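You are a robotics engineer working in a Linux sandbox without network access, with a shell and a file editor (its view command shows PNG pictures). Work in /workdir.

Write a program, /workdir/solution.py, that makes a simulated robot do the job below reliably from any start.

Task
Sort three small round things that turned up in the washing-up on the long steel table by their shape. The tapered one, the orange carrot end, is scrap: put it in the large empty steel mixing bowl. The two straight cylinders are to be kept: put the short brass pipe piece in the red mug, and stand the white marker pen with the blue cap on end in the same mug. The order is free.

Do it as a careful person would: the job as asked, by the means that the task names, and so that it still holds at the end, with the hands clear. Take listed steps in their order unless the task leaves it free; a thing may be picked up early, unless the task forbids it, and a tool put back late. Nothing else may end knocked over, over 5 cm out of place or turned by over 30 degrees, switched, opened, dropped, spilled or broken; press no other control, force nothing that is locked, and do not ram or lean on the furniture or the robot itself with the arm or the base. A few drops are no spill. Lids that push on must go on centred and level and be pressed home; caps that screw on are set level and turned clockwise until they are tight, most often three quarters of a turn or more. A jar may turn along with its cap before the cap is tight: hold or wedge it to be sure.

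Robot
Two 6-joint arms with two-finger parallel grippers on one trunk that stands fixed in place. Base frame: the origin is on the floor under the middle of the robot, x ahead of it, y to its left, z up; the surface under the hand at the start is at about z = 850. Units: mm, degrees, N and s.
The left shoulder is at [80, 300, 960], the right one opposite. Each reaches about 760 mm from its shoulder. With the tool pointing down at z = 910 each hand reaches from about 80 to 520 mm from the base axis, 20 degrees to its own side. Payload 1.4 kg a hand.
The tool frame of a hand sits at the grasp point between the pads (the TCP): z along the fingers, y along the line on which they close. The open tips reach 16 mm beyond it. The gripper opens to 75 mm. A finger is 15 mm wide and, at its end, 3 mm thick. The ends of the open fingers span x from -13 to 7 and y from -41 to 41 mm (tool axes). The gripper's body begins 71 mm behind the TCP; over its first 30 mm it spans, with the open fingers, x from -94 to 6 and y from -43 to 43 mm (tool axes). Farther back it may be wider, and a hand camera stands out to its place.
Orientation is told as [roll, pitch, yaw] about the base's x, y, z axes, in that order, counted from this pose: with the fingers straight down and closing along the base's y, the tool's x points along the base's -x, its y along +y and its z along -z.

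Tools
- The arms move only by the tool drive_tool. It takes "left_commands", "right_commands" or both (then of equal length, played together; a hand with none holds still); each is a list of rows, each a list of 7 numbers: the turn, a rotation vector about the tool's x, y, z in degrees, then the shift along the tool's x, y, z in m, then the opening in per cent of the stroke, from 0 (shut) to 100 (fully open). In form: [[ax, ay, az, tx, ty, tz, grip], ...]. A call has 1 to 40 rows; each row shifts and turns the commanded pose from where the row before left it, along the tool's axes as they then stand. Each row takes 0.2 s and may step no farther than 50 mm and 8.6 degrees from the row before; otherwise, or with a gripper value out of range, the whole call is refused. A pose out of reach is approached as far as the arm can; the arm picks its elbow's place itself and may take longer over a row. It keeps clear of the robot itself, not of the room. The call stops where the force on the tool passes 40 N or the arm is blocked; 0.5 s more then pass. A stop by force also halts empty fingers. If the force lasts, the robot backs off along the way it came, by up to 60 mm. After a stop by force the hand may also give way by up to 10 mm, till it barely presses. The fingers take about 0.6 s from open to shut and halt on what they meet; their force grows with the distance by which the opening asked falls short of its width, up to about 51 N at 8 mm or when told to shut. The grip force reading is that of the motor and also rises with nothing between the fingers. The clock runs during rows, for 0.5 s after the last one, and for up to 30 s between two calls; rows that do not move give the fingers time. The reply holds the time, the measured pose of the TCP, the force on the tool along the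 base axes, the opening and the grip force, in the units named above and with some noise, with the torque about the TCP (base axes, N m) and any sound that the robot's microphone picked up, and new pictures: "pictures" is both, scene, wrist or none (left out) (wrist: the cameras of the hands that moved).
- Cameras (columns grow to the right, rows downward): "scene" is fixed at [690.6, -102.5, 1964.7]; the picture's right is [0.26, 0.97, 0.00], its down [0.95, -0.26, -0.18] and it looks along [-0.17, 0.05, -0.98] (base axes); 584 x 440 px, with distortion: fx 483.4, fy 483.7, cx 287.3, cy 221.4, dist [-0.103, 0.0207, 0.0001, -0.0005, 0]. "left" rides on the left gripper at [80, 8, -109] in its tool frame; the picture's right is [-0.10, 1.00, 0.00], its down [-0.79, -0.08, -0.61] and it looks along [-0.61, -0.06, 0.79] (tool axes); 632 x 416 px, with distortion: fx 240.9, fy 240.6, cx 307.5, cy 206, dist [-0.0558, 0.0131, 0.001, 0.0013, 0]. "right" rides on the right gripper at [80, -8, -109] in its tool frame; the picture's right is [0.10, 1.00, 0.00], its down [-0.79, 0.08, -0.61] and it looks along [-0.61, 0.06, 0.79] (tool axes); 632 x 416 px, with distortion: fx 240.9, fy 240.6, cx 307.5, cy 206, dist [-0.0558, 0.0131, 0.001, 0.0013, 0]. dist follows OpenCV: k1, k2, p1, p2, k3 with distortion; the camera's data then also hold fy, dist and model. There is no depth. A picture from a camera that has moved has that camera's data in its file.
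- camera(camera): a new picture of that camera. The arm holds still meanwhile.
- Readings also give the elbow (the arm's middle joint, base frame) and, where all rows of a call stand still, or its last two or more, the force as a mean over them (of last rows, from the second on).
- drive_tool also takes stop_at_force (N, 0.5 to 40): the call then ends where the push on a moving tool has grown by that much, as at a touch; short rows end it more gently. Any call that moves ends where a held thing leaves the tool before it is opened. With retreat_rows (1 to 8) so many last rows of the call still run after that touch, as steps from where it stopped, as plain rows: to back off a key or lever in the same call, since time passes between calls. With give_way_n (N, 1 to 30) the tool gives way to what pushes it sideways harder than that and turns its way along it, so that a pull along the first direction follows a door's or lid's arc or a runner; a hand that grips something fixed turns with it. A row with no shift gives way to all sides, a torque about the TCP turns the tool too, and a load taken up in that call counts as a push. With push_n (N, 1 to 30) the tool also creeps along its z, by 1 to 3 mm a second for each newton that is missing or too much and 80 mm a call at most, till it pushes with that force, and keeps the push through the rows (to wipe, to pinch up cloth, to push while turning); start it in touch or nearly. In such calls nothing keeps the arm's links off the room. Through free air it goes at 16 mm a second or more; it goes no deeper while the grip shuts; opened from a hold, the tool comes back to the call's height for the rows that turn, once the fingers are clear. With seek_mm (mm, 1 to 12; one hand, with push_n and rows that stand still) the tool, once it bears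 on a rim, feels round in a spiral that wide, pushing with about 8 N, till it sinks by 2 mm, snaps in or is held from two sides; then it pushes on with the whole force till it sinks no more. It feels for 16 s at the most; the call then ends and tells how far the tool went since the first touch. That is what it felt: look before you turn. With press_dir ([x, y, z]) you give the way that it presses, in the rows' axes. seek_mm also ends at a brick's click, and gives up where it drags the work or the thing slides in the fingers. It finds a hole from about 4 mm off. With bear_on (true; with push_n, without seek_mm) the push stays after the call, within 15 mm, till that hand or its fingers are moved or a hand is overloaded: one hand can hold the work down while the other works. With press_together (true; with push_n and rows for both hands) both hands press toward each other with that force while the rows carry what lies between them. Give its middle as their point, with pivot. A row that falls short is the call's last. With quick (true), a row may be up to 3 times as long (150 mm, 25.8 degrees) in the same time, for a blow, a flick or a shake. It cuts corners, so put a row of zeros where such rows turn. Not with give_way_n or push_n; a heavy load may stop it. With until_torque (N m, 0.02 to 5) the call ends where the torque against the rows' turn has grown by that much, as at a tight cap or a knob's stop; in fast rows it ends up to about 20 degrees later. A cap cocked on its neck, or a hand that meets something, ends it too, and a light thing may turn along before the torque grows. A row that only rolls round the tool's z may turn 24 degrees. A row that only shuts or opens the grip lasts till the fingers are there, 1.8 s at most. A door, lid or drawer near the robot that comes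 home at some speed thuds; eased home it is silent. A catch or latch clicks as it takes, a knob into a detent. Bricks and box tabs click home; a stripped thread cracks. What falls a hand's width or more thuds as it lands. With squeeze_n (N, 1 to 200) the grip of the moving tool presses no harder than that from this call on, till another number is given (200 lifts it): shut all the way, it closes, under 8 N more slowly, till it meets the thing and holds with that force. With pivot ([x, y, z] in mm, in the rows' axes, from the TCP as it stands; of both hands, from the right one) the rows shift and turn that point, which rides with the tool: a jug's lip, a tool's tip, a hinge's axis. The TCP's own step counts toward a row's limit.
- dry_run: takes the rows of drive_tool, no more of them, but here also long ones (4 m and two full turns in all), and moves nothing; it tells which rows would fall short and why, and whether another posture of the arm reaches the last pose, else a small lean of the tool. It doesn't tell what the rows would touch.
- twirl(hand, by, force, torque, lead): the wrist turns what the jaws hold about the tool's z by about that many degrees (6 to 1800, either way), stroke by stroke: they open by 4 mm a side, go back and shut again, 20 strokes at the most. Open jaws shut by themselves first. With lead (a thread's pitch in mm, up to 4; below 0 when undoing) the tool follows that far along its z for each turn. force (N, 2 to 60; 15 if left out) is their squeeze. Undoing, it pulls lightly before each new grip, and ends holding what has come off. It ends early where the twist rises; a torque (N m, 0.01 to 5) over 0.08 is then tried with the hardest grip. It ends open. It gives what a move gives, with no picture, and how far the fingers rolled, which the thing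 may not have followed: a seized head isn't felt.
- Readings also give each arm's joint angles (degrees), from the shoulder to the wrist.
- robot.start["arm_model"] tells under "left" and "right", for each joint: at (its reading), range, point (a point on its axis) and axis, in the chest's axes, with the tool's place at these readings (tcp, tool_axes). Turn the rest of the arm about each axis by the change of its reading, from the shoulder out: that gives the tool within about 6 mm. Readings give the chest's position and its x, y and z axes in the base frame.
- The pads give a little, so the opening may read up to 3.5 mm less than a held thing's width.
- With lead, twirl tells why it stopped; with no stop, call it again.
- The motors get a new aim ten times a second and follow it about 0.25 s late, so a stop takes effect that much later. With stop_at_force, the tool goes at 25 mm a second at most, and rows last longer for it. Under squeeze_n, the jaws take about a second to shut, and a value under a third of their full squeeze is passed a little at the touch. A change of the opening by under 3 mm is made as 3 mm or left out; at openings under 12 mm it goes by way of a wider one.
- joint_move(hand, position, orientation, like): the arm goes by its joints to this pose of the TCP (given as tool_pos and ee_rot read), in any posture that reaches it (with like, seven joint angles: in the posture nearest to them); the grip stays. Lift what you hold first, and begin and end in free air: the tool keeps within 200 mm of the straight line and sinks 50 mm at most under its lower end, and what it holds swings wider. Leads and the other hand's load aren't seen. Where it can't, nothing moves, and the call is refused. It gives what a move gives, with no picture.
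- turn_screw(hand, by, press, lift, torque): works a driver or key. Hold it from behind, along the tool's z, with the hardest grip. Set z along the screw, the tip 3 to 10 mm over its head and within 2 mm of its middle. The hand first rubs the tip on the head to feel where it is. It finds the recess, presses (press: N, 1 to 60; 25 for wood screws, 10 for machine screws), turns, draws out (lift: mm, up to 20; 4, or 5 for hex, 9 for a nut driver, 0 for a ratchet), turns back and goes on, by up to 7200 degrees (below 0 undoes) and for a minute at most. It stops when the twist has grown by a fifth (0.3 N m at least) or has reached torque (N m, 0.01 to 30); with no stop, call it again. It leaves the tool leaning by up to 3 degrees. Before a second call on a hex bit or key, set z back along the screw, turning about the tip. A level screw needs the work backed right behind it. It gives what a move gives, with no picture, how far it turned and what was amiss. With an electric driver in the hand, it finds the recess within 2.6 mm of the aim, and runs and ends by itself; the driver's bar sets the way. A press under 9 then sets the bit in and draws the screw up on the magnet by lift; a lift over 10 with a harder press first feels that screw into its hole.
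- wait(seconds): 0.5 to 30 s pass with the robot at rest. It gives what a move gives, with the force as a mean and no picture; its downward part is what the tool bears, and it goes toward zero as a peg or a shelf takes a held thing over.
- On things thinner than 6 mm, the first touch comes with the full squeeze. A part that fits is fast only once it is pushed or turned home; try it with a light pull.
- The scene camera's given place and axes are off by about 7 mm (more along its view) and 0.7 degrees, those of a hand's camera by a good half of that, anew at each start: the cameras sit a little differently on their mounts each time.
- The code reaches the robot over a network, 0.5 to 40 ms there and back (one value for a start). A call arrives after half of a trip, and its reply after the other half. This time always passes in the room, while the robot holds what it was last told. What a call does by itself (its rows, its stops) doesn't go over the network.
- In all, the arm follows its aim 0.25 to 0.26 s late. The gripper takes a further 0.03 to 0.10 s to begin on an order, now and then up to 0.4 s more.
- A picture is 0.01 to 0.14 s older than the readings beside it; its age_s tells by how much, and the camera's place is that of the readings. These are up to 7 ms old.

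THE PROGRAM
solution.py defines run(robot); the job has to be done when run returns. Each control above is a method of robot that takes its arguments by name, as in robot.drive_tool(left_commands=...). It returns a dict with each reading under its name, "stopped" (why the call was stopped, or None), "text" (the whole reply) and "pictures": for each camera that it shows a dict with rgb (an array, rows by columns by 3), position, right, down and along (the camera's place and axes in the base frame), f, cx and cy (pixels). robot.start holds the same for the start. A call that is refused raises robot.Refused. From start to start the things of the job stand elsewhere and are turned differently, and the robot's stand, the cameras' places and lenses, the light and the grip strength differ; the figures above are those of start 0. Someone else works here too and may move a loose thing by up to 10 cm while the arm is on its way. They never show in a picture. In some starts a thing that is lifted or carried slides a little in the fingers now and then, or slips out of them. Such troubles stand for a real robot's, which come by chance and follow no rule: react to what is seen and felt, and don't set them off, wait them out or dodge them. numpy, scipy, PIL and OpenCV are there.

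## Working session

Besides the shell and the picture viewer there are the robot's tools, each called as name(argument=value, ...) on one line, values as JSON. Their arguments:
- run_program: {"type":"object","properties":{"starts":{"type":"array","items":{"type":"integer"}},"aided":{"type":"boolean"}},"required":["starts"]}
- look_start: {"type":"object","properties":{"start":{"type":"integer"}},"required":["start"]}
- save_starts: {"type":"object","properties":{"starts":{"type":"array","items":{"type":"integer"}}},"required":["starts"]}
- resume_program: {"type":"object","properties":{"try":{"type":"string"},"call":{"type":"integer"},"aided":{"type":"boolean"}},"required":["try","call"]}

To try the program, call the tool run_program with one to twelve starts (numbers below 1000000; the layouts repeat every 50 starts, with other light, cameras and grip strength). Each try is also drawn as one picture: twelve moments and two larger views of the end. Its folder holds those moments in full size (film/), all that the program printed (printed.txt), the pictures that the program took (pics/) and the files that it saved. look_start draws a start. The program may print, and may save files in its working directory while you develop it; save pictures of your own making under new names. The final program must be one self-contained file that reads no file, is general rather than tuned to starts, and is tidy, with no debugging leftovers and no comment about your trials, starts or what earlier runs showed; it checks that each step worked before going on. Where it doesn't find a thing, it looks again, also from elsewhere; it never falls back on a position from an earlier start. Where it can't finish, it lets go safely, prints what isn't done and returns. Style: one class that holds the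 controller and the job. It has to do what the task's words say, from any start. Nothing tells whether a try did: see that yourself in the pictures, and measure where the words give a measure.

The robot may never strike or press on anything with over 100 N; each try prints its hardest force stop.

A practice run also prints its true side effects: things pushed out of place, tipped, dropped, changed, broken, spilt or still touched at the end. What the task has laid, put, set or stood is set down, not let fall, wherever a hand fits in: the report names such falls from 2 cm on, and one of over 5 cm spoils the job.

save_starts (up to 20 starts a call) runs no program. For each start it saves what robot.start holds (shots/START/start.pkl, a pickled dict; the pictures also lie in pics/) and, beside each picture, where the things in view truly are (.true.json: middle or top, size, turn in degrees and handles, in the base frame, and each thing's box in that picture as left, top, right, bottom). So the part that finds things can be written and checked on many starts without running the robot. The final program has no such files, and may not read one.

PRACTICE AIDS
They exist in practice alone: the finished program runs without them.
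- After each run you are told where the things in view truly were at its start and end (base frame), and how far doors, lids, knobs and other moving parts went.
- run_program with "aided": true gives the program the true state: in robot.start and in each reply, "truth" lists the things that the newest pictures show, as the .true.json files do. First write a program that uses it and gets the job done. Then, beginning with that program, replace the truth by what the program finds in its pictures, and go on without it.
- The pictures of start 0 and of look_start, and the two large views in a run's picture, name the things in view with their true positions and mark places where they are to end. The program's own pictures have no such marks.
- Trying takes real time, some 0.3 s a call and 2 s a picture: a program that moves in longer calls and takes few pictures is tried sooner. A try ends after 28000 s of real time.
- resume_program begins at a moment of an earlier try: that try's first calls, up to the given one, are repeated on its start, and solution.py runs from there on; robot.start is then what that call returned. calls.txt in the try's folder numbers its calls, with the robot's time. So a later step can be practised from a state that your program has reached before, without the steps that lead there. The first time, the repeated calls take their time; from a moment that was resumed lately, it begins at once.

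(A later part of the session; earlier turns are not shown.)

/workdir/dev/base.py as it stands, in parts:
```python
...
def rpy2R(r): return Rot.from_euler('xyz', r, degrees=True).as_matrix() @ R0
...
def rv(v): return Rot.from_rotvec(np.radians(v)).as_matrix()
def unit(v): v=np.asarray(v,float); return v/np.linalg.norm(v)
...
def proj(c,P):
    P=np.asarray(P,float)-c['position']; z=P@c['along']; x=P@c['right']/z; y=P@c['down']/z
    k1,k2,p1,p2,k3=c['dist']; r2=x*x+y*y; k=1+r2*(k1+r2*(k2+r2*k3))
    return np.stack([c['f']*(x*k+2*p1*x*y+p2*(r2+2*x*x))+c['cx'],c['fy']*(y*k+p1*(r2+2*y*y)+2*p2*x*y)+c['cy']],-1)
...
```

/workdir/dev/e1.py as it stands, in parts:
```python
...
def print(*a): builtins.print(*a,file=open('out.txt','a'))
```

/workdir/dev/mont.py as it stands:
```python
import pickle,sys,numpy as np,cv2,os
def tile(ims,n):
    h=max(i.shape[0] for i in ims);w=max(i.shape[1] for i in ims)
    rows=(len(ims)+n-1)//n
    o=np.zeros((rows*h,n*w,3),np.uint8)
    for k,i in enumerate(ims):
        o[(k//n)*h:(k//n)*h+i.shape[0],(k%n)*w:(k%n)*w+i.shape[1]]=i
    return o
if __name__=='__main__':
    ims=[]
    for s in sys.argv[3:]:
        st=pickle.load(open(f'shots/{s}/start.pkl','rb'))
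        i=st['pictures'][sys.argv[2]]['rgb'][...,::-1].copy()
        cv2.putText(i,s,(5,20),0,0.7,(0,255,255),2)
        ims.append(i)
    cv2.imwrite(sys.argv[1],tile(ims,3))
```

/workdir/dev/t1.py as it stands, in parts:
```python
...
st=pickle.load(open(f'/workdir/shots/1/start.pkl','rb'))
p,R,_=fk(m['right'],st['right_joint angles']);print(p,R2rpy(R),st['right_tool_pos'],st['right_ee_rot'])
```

View /workdir/dev/m1.png

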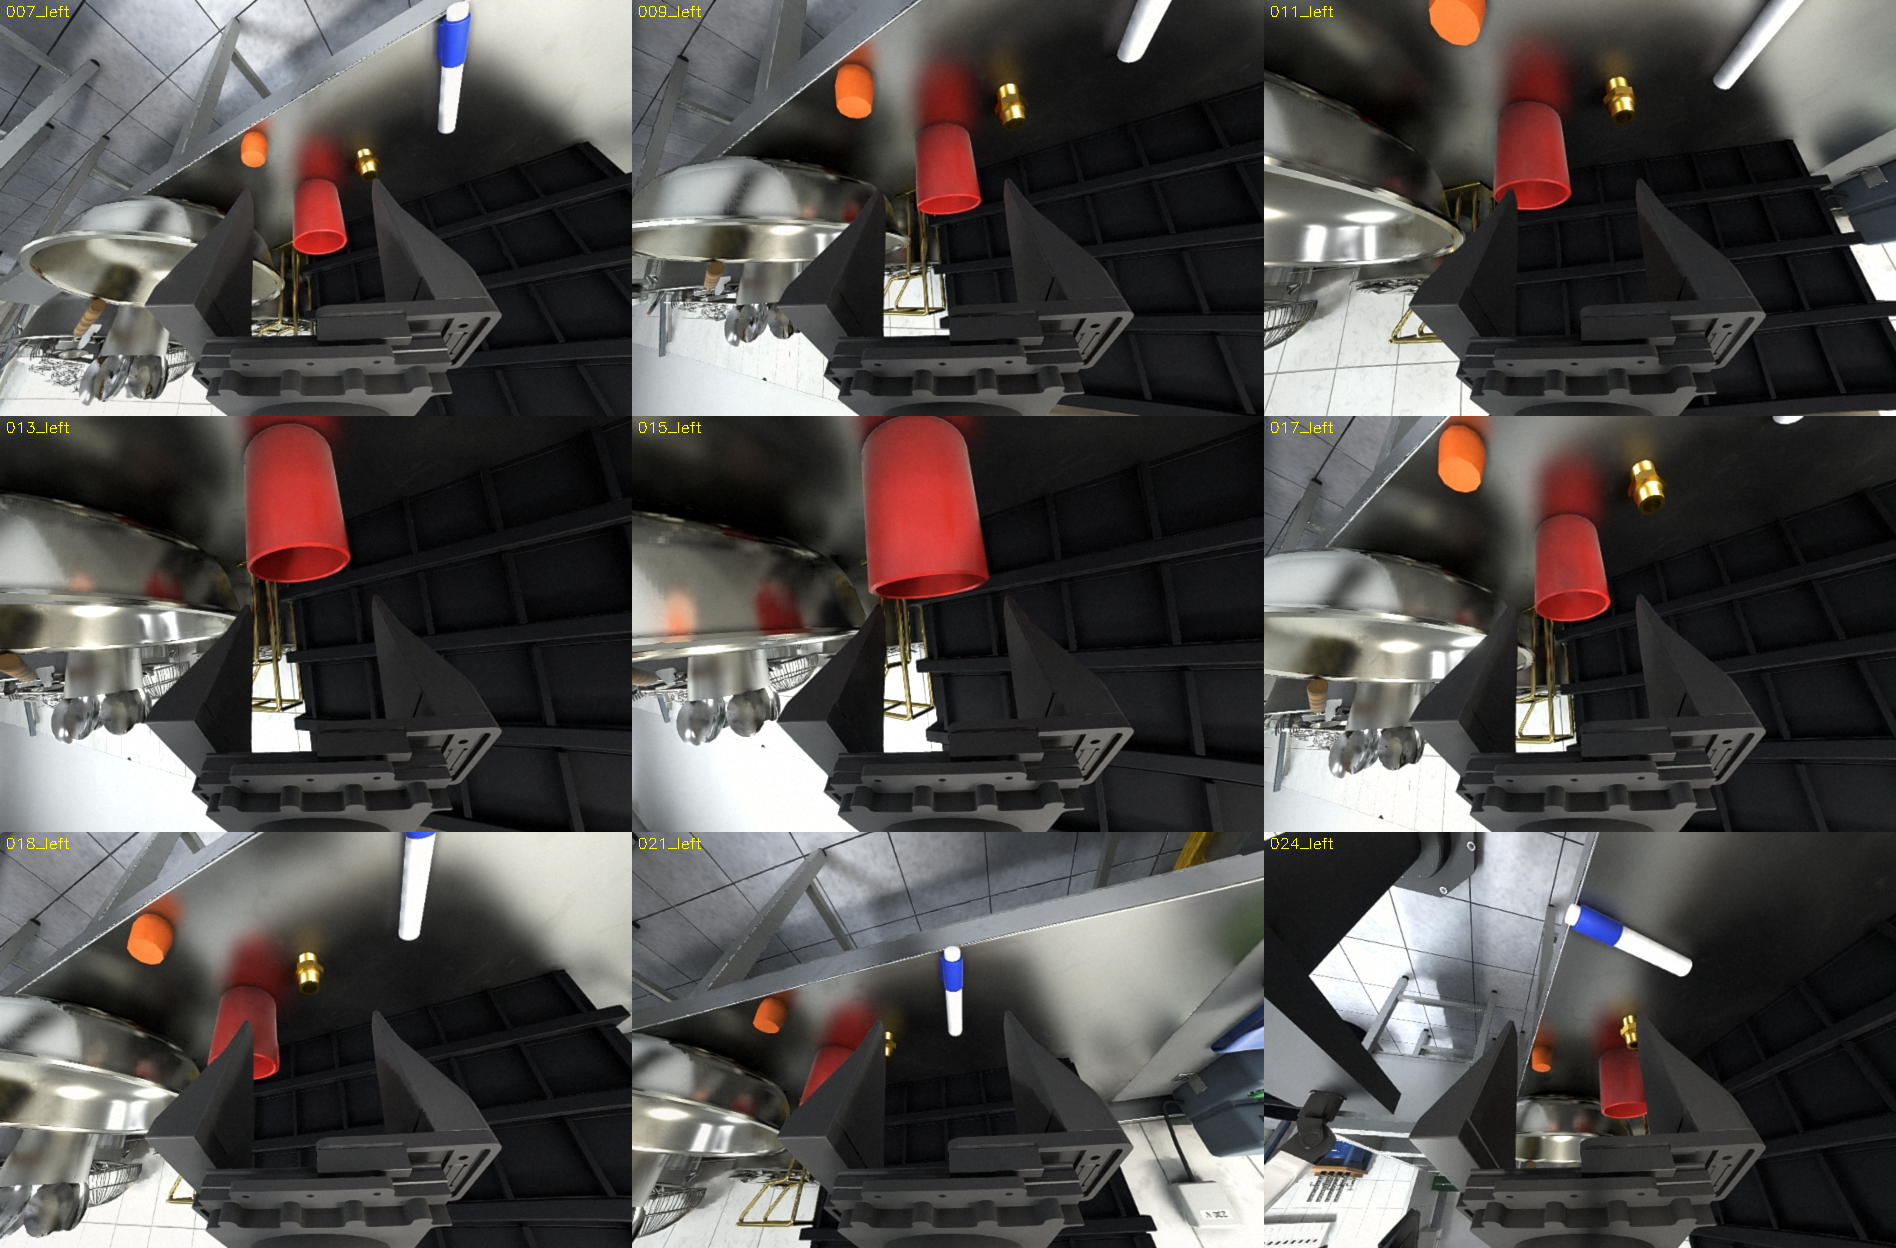

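```bash
cd /workdir/dev; cat > data.py <<'E'
from base import *
def views(run):
    L=pickle.load(open(f'/workdir/runs/{run}/log.pkl','rb')); T={}; out=[]
    for i,(n,k,r) in enumerate(L):
        if 'left_tool_pos' in r: last=r
        for t in r.get('truth',[]) or []: T[t['name']]=t
        for c,p in (r.get('pictures') or {}).items():
            out.append(dict(i=i,cam=c,pic=p,T=dict(T),read=last))
    return out
def truthpos(T):
    o={}
    for n,k in (('carrot end','carrot'),('brass nipple','pipe'),('mug','mug'),('marker pen','pen'),('large mixing bowl','bowl')):
        if n not in T: continue
        t=T[n]; c=np.array(t['centre']); a=np.radians(t['yaw']); d=np.array([np.cos(a),np.sin(a),0])
        if k=='mug': c=c-17*d
        o[k]=(c,d,t)
    return o
E
python3 - <<'E'
from data import *
from mont import tile
ims=[]
def crop(run,i,box,f,cam='left'):
    v=[v for v in views(run) if v['i']==i and v['cam']==cam][0]
    im=v['pic']['rgb'][box[1]:box[3],box[0]:box[2],::-1]
    return cv2.resize(im,None,fx=f,fy=f,interpolation=cv2.INTER_CUBIC)
import glob
for s in (0,2,18):
  V=views(f'007_start{s}')
  for name in ('pipe','carrot'):
    best=None
    for v in V:
        if v['cam']!='left' or v['i']==0: continue
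        c=truthpos(v['T'])[name][0]; uv=proj(v['pic'],c); d=np.linalg.norm(c-v['pic']['position'])
        if 60<uv[1]<170 and 60<uv[0]<570 and (best is None or d<best[0]): best=(d,v,uv)
    d,v,uv=best; u,w=uv.astype(int)
    ims.append(cv2.resize(v['pic']['rgb'][w-55:w+55,u-55:u+55,::-1],None,fx=3.6,fy=3.6,interpolation=cv2.INTER_CUBIC))
  v=[v for v in V if v['cam']=='scene'][-1]
  uv=proj(v['pic'],[580,120,860]).astype(int); u,w=uv
  ims.append(cv2.resize(v['pic']['rgb'][w-88:w+88,u-88:u+88,::-1],None,fx=2.25,fy=2.25,interpolation=cv2.INTER_CUBIC))
  best=None
  for v in V:
        if v['cam']!='left' or v['i']==0: continue
        c=truthpos(v['T'])['pen'][0]; uv=proj(v['pic'],c); d=np.linalg.norm(c-v['pic']['position'])
        if 90<uv[1]<170 and 90<uv[0]<540 and (best is None or d<best[0]): best=(d,v,uv)
  d,v,uv=best; u,w=uv.astype(int)
  ims.append(cv2.resize(v['pic']['rgb'][w-88:w+88,u-88:u+88,::-1],None,fx=2.25,fy=2.25,interpolation=cv2.INTER_CUBIC))
cv2.imwrite('m1.png',tile(ims,4))
E
```

```text
(no output)
```

View /workdir/dev/m1.png

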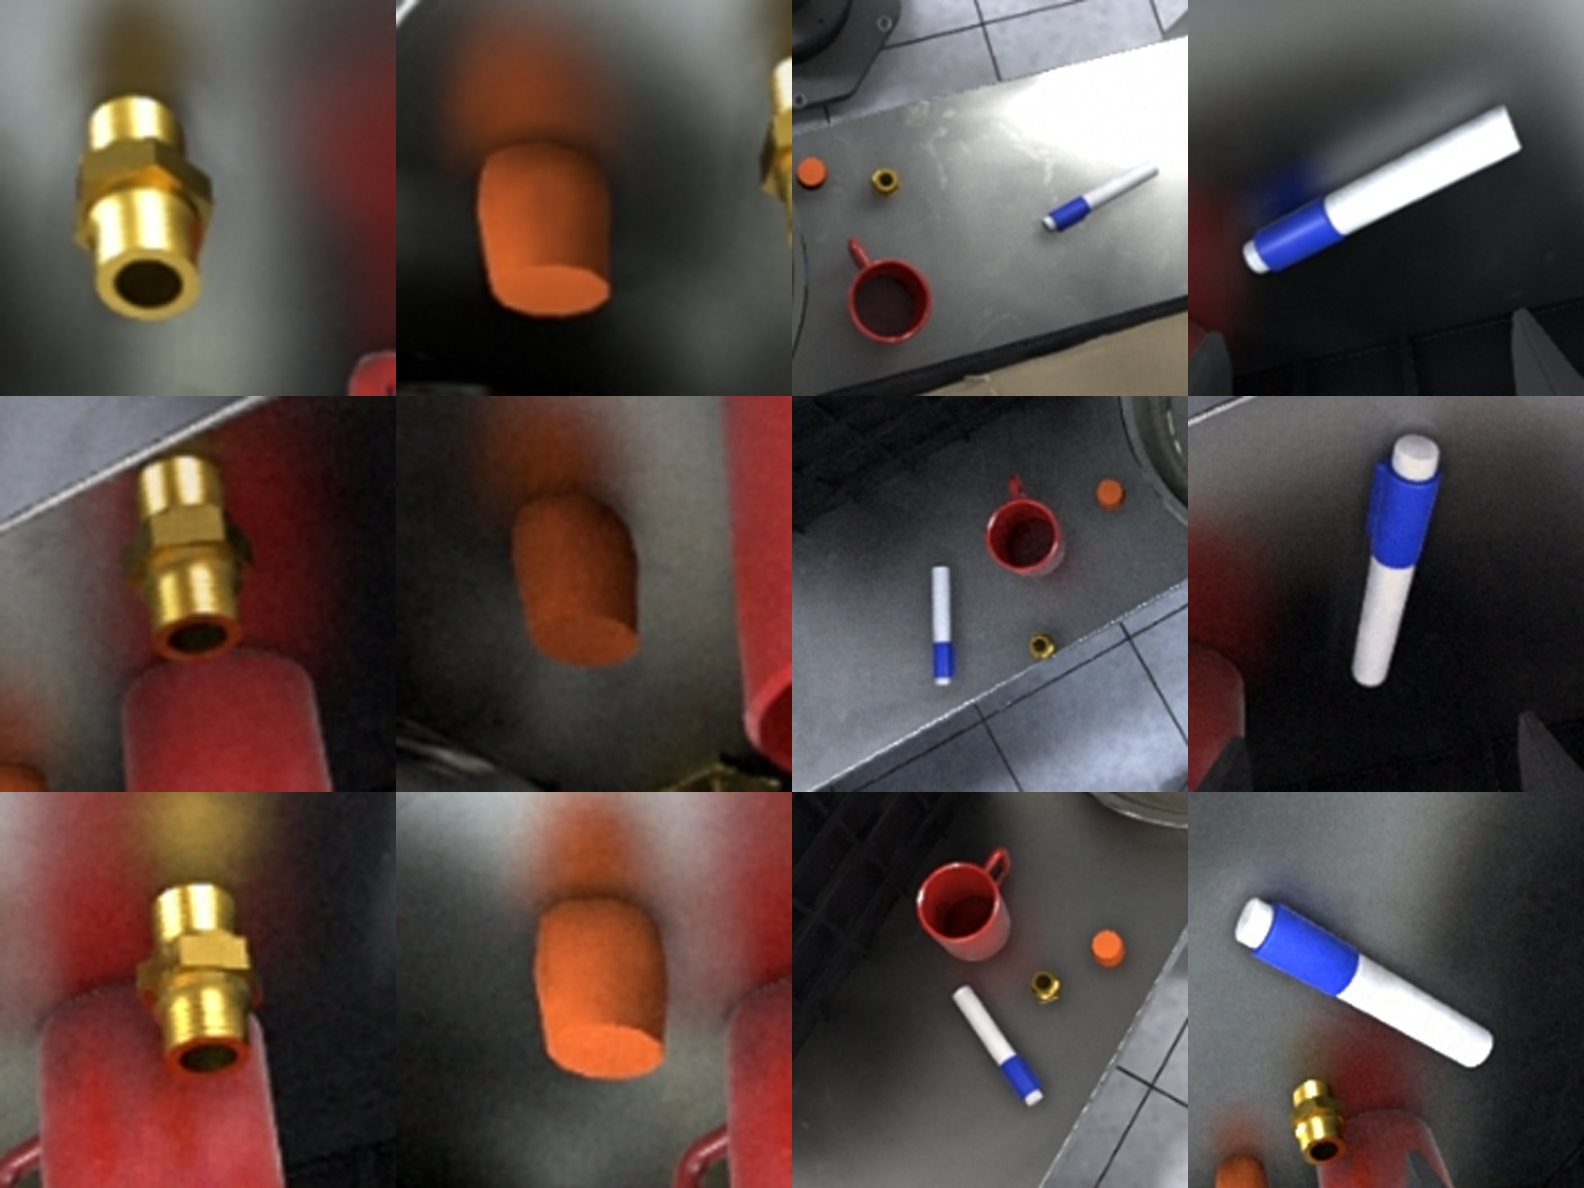

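```bash
cd /workdir/dev; cat > vis.py <<'E'
from data import *
from scipy.spatial import ConvexHull
def rings(prof,n=40):
    a=np.arange(n)*2*np.pi/n
    return np.vstack([np.c_[r*np.cos(a),r*np.sin(a),np.full(n,h)] for h,r in prof])
SH=dict(
 mug=[('red',[[-46,36],[-43,38.6],[44,39],[46,38]])],
 carrot=[('orange',[[-17,14],[-10,16.3],[0,15.6],[17,13.3]])],
 pipe=[('brass',[[-20,10.5],[20,10.5]]),('brass',[[-4,14.5],[4,14.5]])],
 pen=[('blue',[[17,10.2],[58,10.2]]),('white',[[-66.5,8.7],[17,8.7]]),('white',[[58,8],[66.5,8]])])
def frame(axis):
    z=unit(axis); x=unit(np.cross([0,1,0] if abs(z[1])<.7 else [1,0,0],z)); return np.c_[x,np.cross(z,x),z]
def camof(p):
    return dict(p,A=np.c_[p['right'],p['down'],p['along']],position=np.array(p['position'],float))
def moved(c,d,about):
    R=rv(d[3:6]); A=R@c['A']
    return dict(c,A=A,right=A[:,0],down=A[:,1],along=A[:,2],position=about+R@(c['position']-about)+d[:3])
def hull(c,P):
    Q=(P-c['position'])@c['A']
    if Q[:,2].min()<5: return None
    n=(Q[:,:2]/Q[:,2:]*c['f']).astype(np.float32)
    i=cv2.convexHull(n)[:,0] if False else cv2.convexHull(n,returnPoints=False)[:,0]
    return n[i].astype(float),i,Q[i,2]
def inside(poly,n,margin):
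    e=np.roll(poly,-1,0)-poly; e/=np.linalg.norm(e,axis=1,keepdims=True)+1e-9
    d=n[:,None,:]-poly
    return (d[...,0]*e[:,1]-d[...,1]*e[:,0]).max(1)<margin
def contour(c,parts,step=2.0):
    H=[hull(c,P) for _,P in parts]
    out=[]
    for k,((col,P),h) in enumerate(zip(parts,H)):
        if h is None: continue
        poly,i,z=h; e=np.roll(poly,-1,0)-poly; ln=np.linalg.norm(e,axis=1); cum=np.r_[0,np.cumsum(ln)]
        m=int(np.clip(cum[-1]/step,24,200)); s=(np.arange(m)+.5)*cum[-1]/m
        j=np.searchsorted(cum,s)-1; t=(s-cum[j])/ln[j]; j2=(j+1)%len(i)
        n2=poly[j]+t[:,None]*e[j]
        t=t*z[j]/(t*z[j]+(1-t)*z[j2])
        X=P[i[j]]*(1-t[:,None])+P[i[j2]]*t[:,None]; T=P[i[j2]]-P[i[j]]; T/=np.linalg.norm(T,axis=1,keepdims=True)
        keep=np.ones(m,bool)
        for k2,h2 in enumerate(H):
            if k2!=k and h2 is not None and col!='blue': keep&=~inside(h2[0],n2,0.5)
        d=proj(c,X+.1*T)-proj(c,X); d/=np.linalg.norm(d,axis=1,keepdims=True)+1e-12
        out.append((col,X[keep],np.c_[d[:,1],-d[:,0]][keep],(k,i[j][keep],i[j2][keep],t[keep])))
    return out
def ramp(x,a,b): return np.clip((x-a)/(b-a),0,1)
def member(rgb,col):
    r,g,b=rgb[...,0],rgb[...,1],rgb[...,2]; top=rgb.max(-1); sat=(top-rgb.min(-1))/(top+12)
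    hue=np.degrees(np.arctan2(1.732*(g-b),2*r-g-b))
    if col=='red': return ramp(sat,.15,.35)*ramp(abs(hue+2),15,9)
    if col=='orange': return ramp(sat,.35,.55)*ramp(abs(hue-20),15,9)
    if col=='brass': return ramp(sat,.15,.35)*ramp(abs(hue-46),24,16)
    if col=='blue': return ramp(sat,.3,.5)*ramp(abs(hue+126),24,16)
    if col=='white': return ramp(sat,.3,.15)*ramp(top,70,130)
    if col=='dark': return ramp(top,150,100)
def edges(img,uv,nrm,col,reach):
    s=np.arange(-reach-2.5,reach+2.6,.5); tan=nrm[:,::-1]*[1,-1]
    C=0
    for t in (-.8,0,.8):
        g=(uv[:,None]+t*tan[:,None]+s[None,:,None]*nrm[:,None]).astype(np.float32)
        C=C+cv2.remap(img,g[...,0],g[...,1],cv2.INTER_CUBIC,borderMode=cv2.BORDER_REPLICATE)/3
    G=np.linalg.norm(C[:,6:-4]-C[:,4:-6],axis=-1)+np.linalg.norm(C[:,7:-3]-C[:,3:-7],axis=-1)/2
    M=member(C,col); mi=np.maximum(M[:,:-10],M[:,2:-8]); mo=np.maximum(M[:,9:-1],M[:,10:])
    o=s[5:-5]
    peak=np.zeros_like(G,bool); peak[:,1:-1]=(G[:,1:-1]>=G[:,:-2])&(G[:,1:-1]>G[:,2:])
    S=peak*G/(G+40)*mi*(1-.75*mo)
    j=np.clip((S*np.exp(-.5*(o/reach)**2)).argmax(1),1,len(o)-2); i=np.arange(len(uv))
    a,b,c=G[i,j-1],G[i,j],G[i,j+1]
    off=o[j]+.5*np.clip(.5*(a-c)/np.minimum(a-2*b+c,-1e-6),-.5,.5)
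    h,w=img.shape[:2]; ok=(uv[:,0]>3)&(uv[:,0]<w-4)&(uv[:,1]>3)&(uv[:,1]<h-4)
    return off,S[i,j]*ok
def placed(name,centre,axis,sh=None):
    R=frame(axis); return [(col,rings(p)@R.T+centre) for col,p in (sh or SH)[name]]
def draw(im,uv,col,f):
    for u in uv:
        if np.all(np.abs(u)<5000): cv2.circle(im,tuple(((u+.5)*f-.5).round().astype(int)),1,col,-1)
E
python3 - <<'E'
from vis import *
from mont import tile
import os
ims=[]
for s in (1,2,3,4):
    st=pickle.load(open(f'../shots/{s}/start.pkl','rb'))
    im=st['pictures']['left']['rgb'][150:330,120:300,::-1]; im=(255*(im/255.)**.7).astype(np.uint8)
    im=cv2.resize(im,None,fx=4,fy=4,interpolation=cv2.INTER_CUBIC)
    if s==1:
        ims.append(im)
        im=st['pictures']['left']['rgb'][150:330,350:530,::-1]; im=(255*(im/255.)**.7).astype(np.uint8)
        ims.append(cv2.resize(im,None,fx=4,fy=4,interpolation=cv2.INTER_CUBIC))
st=pickle.load(open(f'../shots/1/start.pkl','rb')); c=camof(st['pictures']['left']); p=np.array(st['left_tool_pos']); R=rpy2R(st['left_ee_rot'])
print(R.T@(c['position']-p), (R.T@c['A']).round(4))
for sg,im,u0 in ((-1,ims[0],120),(1,ims[1],350)):
    P=np.array([[7,0,16],[7,3.5,16],[-4,0,16],[-22,0,-4],[-42,0,-25],[-62,0,-40],[9,10,-10],[10,16,-30],[11,21,-55],[11,0,-55]],float); P[:,1]=sg*(P[:,1]+37.5)
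    draw(im,proj(c,P@R.T+p)-[u0,150],(0,0,255),4)
cv2.imwrite('m1.png',tile(ims,2))
E
```

```text
[  80.82357778    7.51688181 -110.85975718] [[-9.740e-02 -7.871e-01 -6.090e-01]
 [ 9.953e-01 -7.730e-02 -5.920e-02]
 [-5.000e-04 -6.119e-01  7.910e-01]]
```

View /workdir/dev/m1.png

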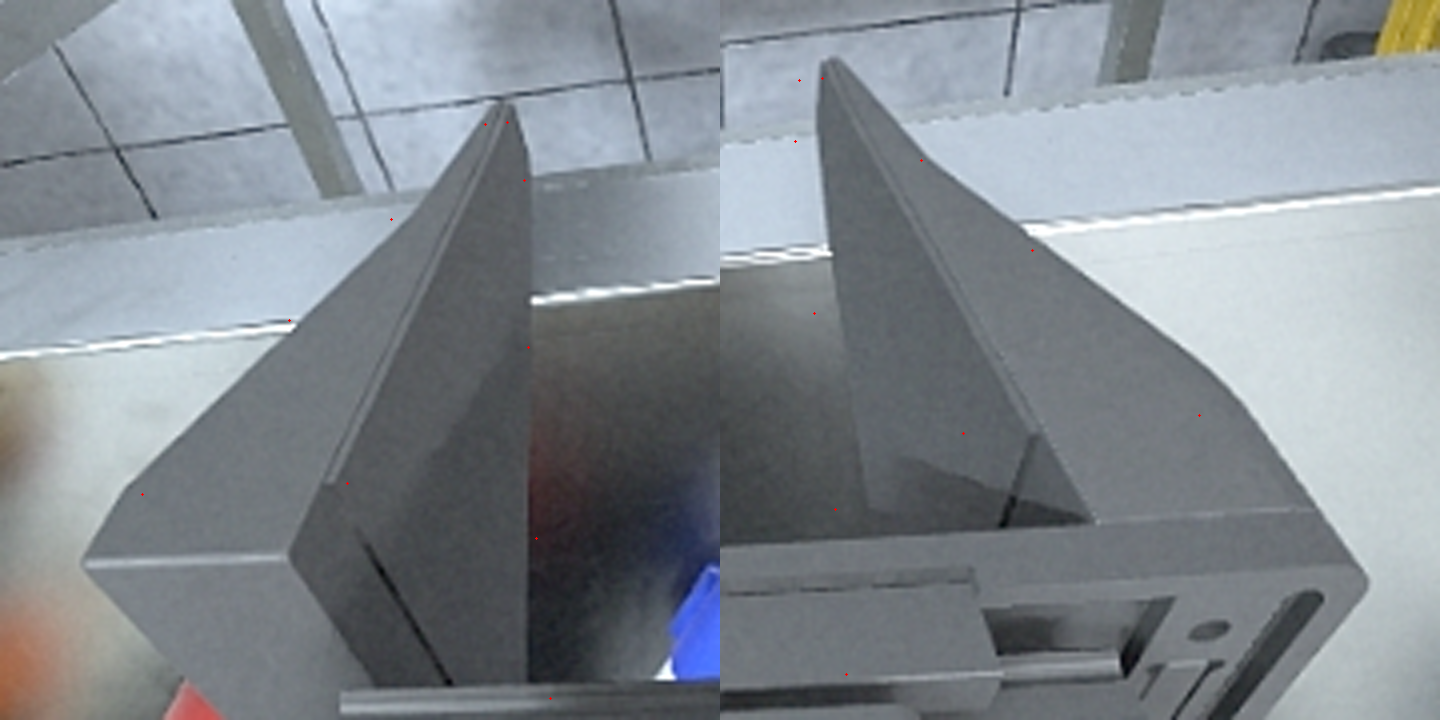

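```bash
cd /workdir/dev; cat > fing.py <<'E'
from vis import *
import os
from scipy.optimize import least_squares
np.set_printoptions(precision=2,suppress=True,linewidth=170)
obs=[]
def toolcam(p,r,h):
    c=camof(p); t=np.array(r[h+'_tool_pos']); R=rpy2R(r[h+'_ee_rot']); A=R.T@c['A']
    return dict(c,A=A,right=A[:,0],down=A[:,1],along=A[:,2],position=R.T@(c['position']-t))
for s in sorted(map(int,os.listdir('../shots'))):
    st=pickle.load(open(f'../shots/{s}/start.pkl','rb'))
    for h in ('left','right'):
        if h=='right' and st['right_tool_pos'][0]>400: continue
        obs.append(((s,h),toolcam(st['pictures'][h],st,h),st[h+'_opening']))
print(np.array([o[1]['position'] for o in obs if o[0][1]=='left']).mean(0),np.array([o[1]['position'] for o in obs if o[0][1]=='left']).std(0))
for v in views('005_start1')[-3:]: obs.append(((1,'left'),toolcam(v['pic'],v['read'],'left'),v['read']['left_opening']))
for s in (0,2,5,18):
    for v in views(f'007_start{s}'):
        if v['cam']=='left' and v['read']['left_opening']<70: obs.append(((s,'left'),toolcam(v['pic'],v['read'],'left'),v['read']['left_opening']))
keys=sorted({o[0] for o in obs})
F0=np.array([[10,19.5,-43],[8,6.5,-2],[7,2.5,16],[7,0,16],[-4,0,16],[-22,0,-4],[-42,0,-25]],float)
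N=[10,8,2,4,8,6]
def pts(F,op,sg):
    X=[];T=[]
    for k,n in enumerate(N):
        t=(np.arange(n)+.5)/n; X.append(F[k]+t[:,None]*(F[k+1]-F[k])); T.append(np.tile(unit(F[k+1]-F[k]),(n,1)))
    X=np.vstack(X)+[0,op/2,0]; return X*[1,sg,1],np.vstack(T)*[1,sg,1]
F=F0.copy(); D={k:np.zeros(6) for k in keys}
for it,reach in enumerate((12,8,4,3,2,2)):
    M=[]
    for k,c,op in obs:
        cc=moved(c,D[k],c['position']); img=c['rgb'].astype(np.float32)
        for sg in (-1,1):
            X,T=pts(F,op,sg); uv=proj(cc,X); d=proj(cc,X+.1*T)-uv; d/=np.linalg.norm(d,axis=1,keepdims=True); n=-sg*np.c_[d[:,1],-d[:,0]]
            off,w=edges(img,uv,n,'dark',reach) if False else (None,None)
            s=np.arange(-reach-1,reach+1.1,.5); g=(uv[:,None]+s[None,:,None]*n[:,None]).astype(np.float32)
            C=cv2.remap(img.mean(2),g[...,0],g[...,1],cv2.INTER_CUBIC); G=(C[:,4:]-C[:,:-4])/(C[:,4:]+C[:,:-4]+30); G=np.maximum(G,-.5*G); o=s[2:-2]
            j=np.clip((G*np.exp(-.5*(o/reach)**2)).argmax(1),1,len(o)-2); i=np.arange(len(uv)); G2=abs(C[:,4:]-C[:,:-4]); a,b,e=G2[i,j-1],G2[i,j],G2[i,j+1]
            off=o[j]+.5*np.clip(.5*(a-e)/np.minimum(a-2*b+e,-1e-6),-1,1); w=ramp(G[i,j],.04,.15)
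            if op<10: w[sum(N[:2]):]=0
            M.append((k,c,op,sg,uv+off[:,None]*n,n,w))
    def res(x):
        Fx=F0+x[:21].reshape(7,3); r=[]
        for k,c,op,sg,uv,n,w in M:
            j=21+6*keys.index(k); cc=moved(c,x[j:j+6],c['position']); e=((proj(cc,pts(Fx,op,sg)[0])-uv)*n).sum(1)
            sc=max(.5,reach/4); r.append(w*np.sign(e)*np.sqrt(np.log1p((e/sc)**2)))
        pr=np.full((7,3),3.); pr[3:,1]=.3
        return np.r_[np.concatenate(r),x[:21]/pr.ravel(),(x[21:].reshape(-1,6)/[2.5,2.5,2.5,.3,.3,.3]).ravel()]
    x=np.r_[(F-F0).ravel(),np.concatenate([D[k] for k in keys])]
    for _ in range(3):
        r=res(x); J=np.zeros((len(r),len(x))); n0=sum(N)
        for j in range(21):
            y=x.copy(); y[j]+=.02; J[:,j]=(res(y)-r)/.02
        own=np.r_[np.repeat([keys.index(m[0]) for m in M],n0),np.full(21,-1),np.repeat(np.arange(len(keys)),6)]
        for j in range(6):
            y=x.copy(); y[21+j::6]+=.01; dr=(res(y)-r)/.01; i=np.where(own>=0)[0]; J[i,21+6*own[i]+j]=dr[i]
        x=x-.7*np.linalg.lstsq(J,r,rcond=None)[0]
    F=F0+x[:21].reshape(7,3); D={k:x[21+6*i:27+6*i] for i,k in enumerate(keys)}
    print(it,np.median(abs(r[:n0*len(M)])))
print(F); A=np.array(list(D.values())); print(A.mean(0),A.std(0)); print(A[:8],keys[:8])
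pickle.dump((F,D),open('fing.pkl','wb'))
from mont import tile
ims=[]
for k,c,op in obs[2:5]+obs[-14:-12]+obs[-2:-1]:
    im=cv2.resize(c['rgb'][150:290,150:470,::-1],None,fx=2,fy=2,interpolation=cv2.INTER_CUBIC)
    for sg in (-1,1): draw(im,proj(moved(c,D[k],c['position']),pts(F,op,sg)[0])-[150,150],(0,0,255),2)
    ims.append(im)
cv2.imwrite('m1.png',tile(ims,2))
E
time python3 fing.py
```

```text
[  80.03    7.81 -110.82] [0.5  0.57 0.41]
0 0.2592617761414383
1 0.1524830981126099
2 0.13990818840411257
3 0.14187864964395103
4 0.18382631624984203
5 0.17649154428606342
[[ 11.43  22.24 -52.57]
 [ 11.18   6.55 -13.91]
 [ 10.66   2.01  14.07]
 [  8.78   0.    15.66]
 [ -1.33  -0.15  15.02]
 [-14.51  -0.19  -0.32]
 [-35.72   1.14 -24.34]]
[2.72 0.19 1.02 0.06 0.12 0.03] [3.34 2.22 4.45 0.28 0.19 0.2 ]
[[-0.86  4.21  7.84  0.46  0.39 -0.1 ]
 [ 0.4  -2.86  1.    0.1  -0.19 -0.17]
 [-0.98  3.11  3.15 -0.09  0.1   0.03]
 [ 4.12 -0.21  1.39 -0.29  0.5   0.05]
 [-4.36 -3.68  2.85  0.07  0.23  0.29]
 [ 4.89  0.07 -2.16 -0.17  0.15  0.17]
 [ 7.18  1.48 -6.43  0.39  0.01 -0.27]
 [ 6.51 -4.1  -1.06  0.06  0.08  0.16]] [(0, 'left'), (1, 'left'), (1, 'right'), (2, 'left'), (2, 'right'), (3, 'left'), (3, 'right'), (4, 'left')]
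real	0m20.918s
user	0m20.820s
sys	0m0.616s
```

View /workdir/dev/m1.png

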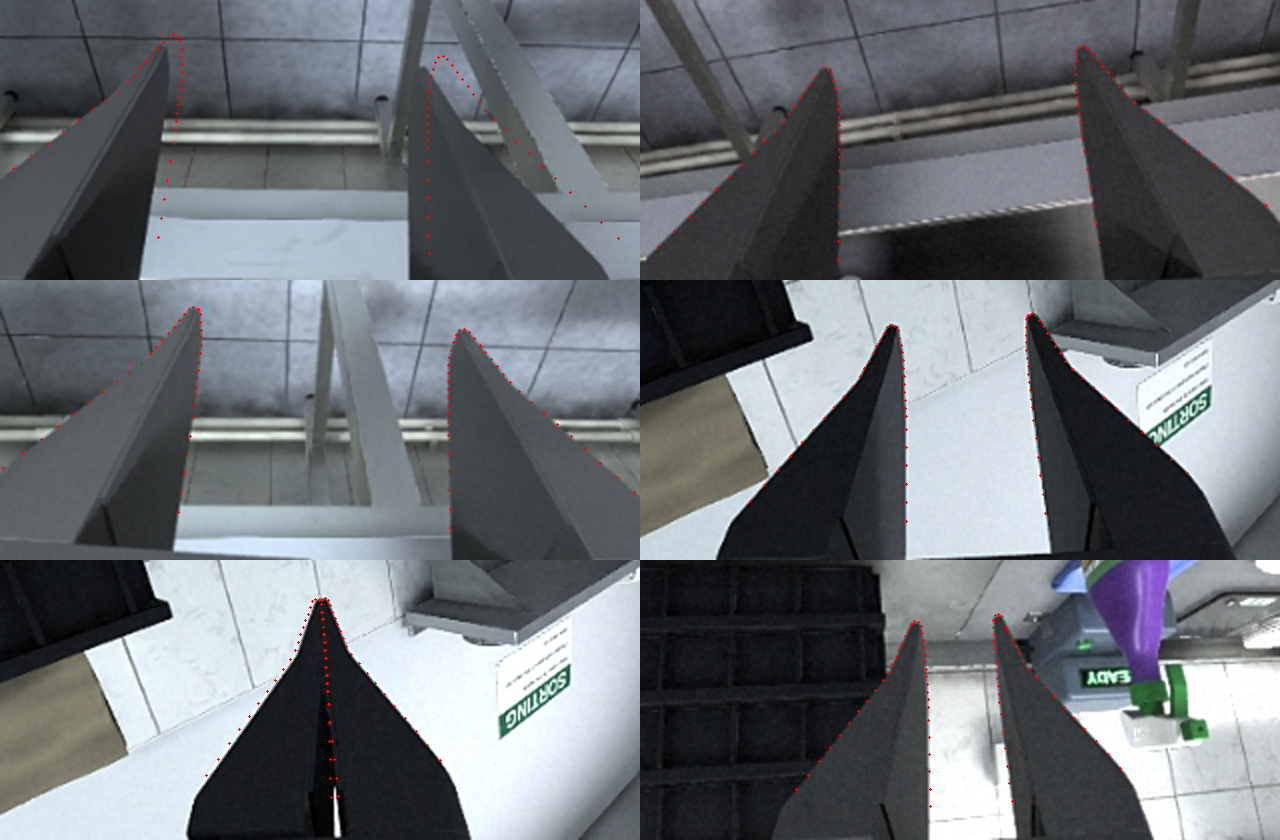

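```bash
cd /workdir/dev; python3 - <<'E'
import re
s=open('fing.py').read()
s=s.replace("for it,reach in enumerate((12,8,4,3,2,2)):","""F0=np.array([[8.7,22.2,-53.5],[8.5,6.5,-15],[8,2,13.5],[6.2,0,15.3],[-4,0,14.5],[-17,0,-1],[-38,0,-25]]); F=F0.copy()
done=set()
for k,c,op in obs:
    if k in done: continue
    done.add(k); g=np.log(cv2.GaussianBlur(c['rgb'].astype(np.float32).mean(2),(0,0),1.2)+15); gx,gy=cv2.Sobel(g,-1,1,0)/8,cv2.Sobel(g,-1,0,1)/8
    S=np.stack(np.meshgrid(*[np.arange(-10,10.1,1.)]*3),-1).reshape(-1,3); sc=0
    for sg in (-1,1):
        X,T=pts(F,op,sg); uv=proj(c,X); d=proj(c,X+.1*T)-uv; d/=np.linalg.norm(d,axis=1,keepdims=True); n=-sg*np.c_[d[:,1],-d[:,0]]
        u=proj(c,X[None]-S[:,None]).astype(np.float32); e=cv2.remap(gx,u[...,0],u[...,1],1)*n[:,0]+cv2.remap(gy,u[...,0],u[...,1],1)*n[:,1]
        sc=sc+(np.maximum(e,-.3*e)/(abs(e)+.05)).mean(1)
    D[k][:3]=S[sc.argmax()]
for it,reach in enumerate((3,3,2,2,2,2)):""")
s=s.replace("    print(it,np.m","    mean=np.mean(list(D.values()),0)*[1,0,1,0,0,0]; F=F-mean[:3]; F0=F0-mean[:3]; D={k:d-mean for k,d in D.items()}\n    print(it,np.m")
open('fing.py','w').write(s)
E
python3 fing.py; python3 - <<'E'
from vis import *
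for v in views('007_start5')[3:25:3]:
    if v['cam']=='left':
        r=v['read']; R=rpy2R(r['left_ee_rot']); c=camof(v['pic']); print((R.T@(c['position']-r['left_tool_pos'])).round(1),(R.T@c['along']).round(3),r['left_opening'],v['pic']['age_s'])
E
```

```text
[  80.03    7.81 -110.82] [0.5  0.57 0.41]
0 0.16089302296753716
1 0.14171426555032518
2 0.18406688073475375
3 0.17381873720834323
4 0.17513099069865584
5 0.17520339874207735
[[  8.55  25.86 -63.08]
 [  7.93   6.65 -15.01]
 [  7.55   2.    12.75]
 [  5.6    0.02  14.43]
 [ -4.47  -0.16  13.7 ]
 [-17.51  -0.19  -1.46]
 [-40.98   1.28 -28.1 ]]
[-0.    0.3  -0.    0.06  0.09  0.03] [3.47 2.45 4.55 0.29 0.2  0.2 ]
[[-3.77  4.35  6.71  0.49  0.27 -0.06]
 [-2.5  -2.84 -0.13  0.13 -0.3  -0.19]
 [ 0.49  7.08  0.05 -0.25  0.18 -0.19]
 [ 1.13  0.1   0.16 -0.2   0.44  0.13]
 [-7.34 -3.77  1.69  0.04  0.15  0.28]
 [ 1.93  0.1  -3.36 -0.15  0.08  0.17]
 [ 3.93  1.77 -7.92  0.49  0.09 -0.22]
 [ 3.55 -4.05 -2.26  0.09  0.    0.16]] [(0, 'left'), (1, 'left'), (1, 'right'), (2, 'left'), (2, 'right'), (3, 'left'), (3, 'right'), (4, 'left')]
[  78.5    7.7 -110. ] [-0.61  -0.061  0.79 ] 74.9 0.041
[  78.3    7.5 -110.1] [-0.61 -0.06  0.79] 74.9 0.045
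[  78.7    7.8 -110.4] [-0.609 -0.06   0.791] 74.9 0.033
[  78.8    7.7 -110.8] [-0.609 -0.061  0.791] 74.9 0.047
[  79.7    7.4 -111.1] [-0.609 -0.06   0.791] 74.9 0.046
[  78.8    7.8 -110.6] [-0.609 -0.06   0.791] 74.9 0.038
[  78.9    7.  -110.3] [-0.61  -0.059  0.79 ] 44.9 0.045
```

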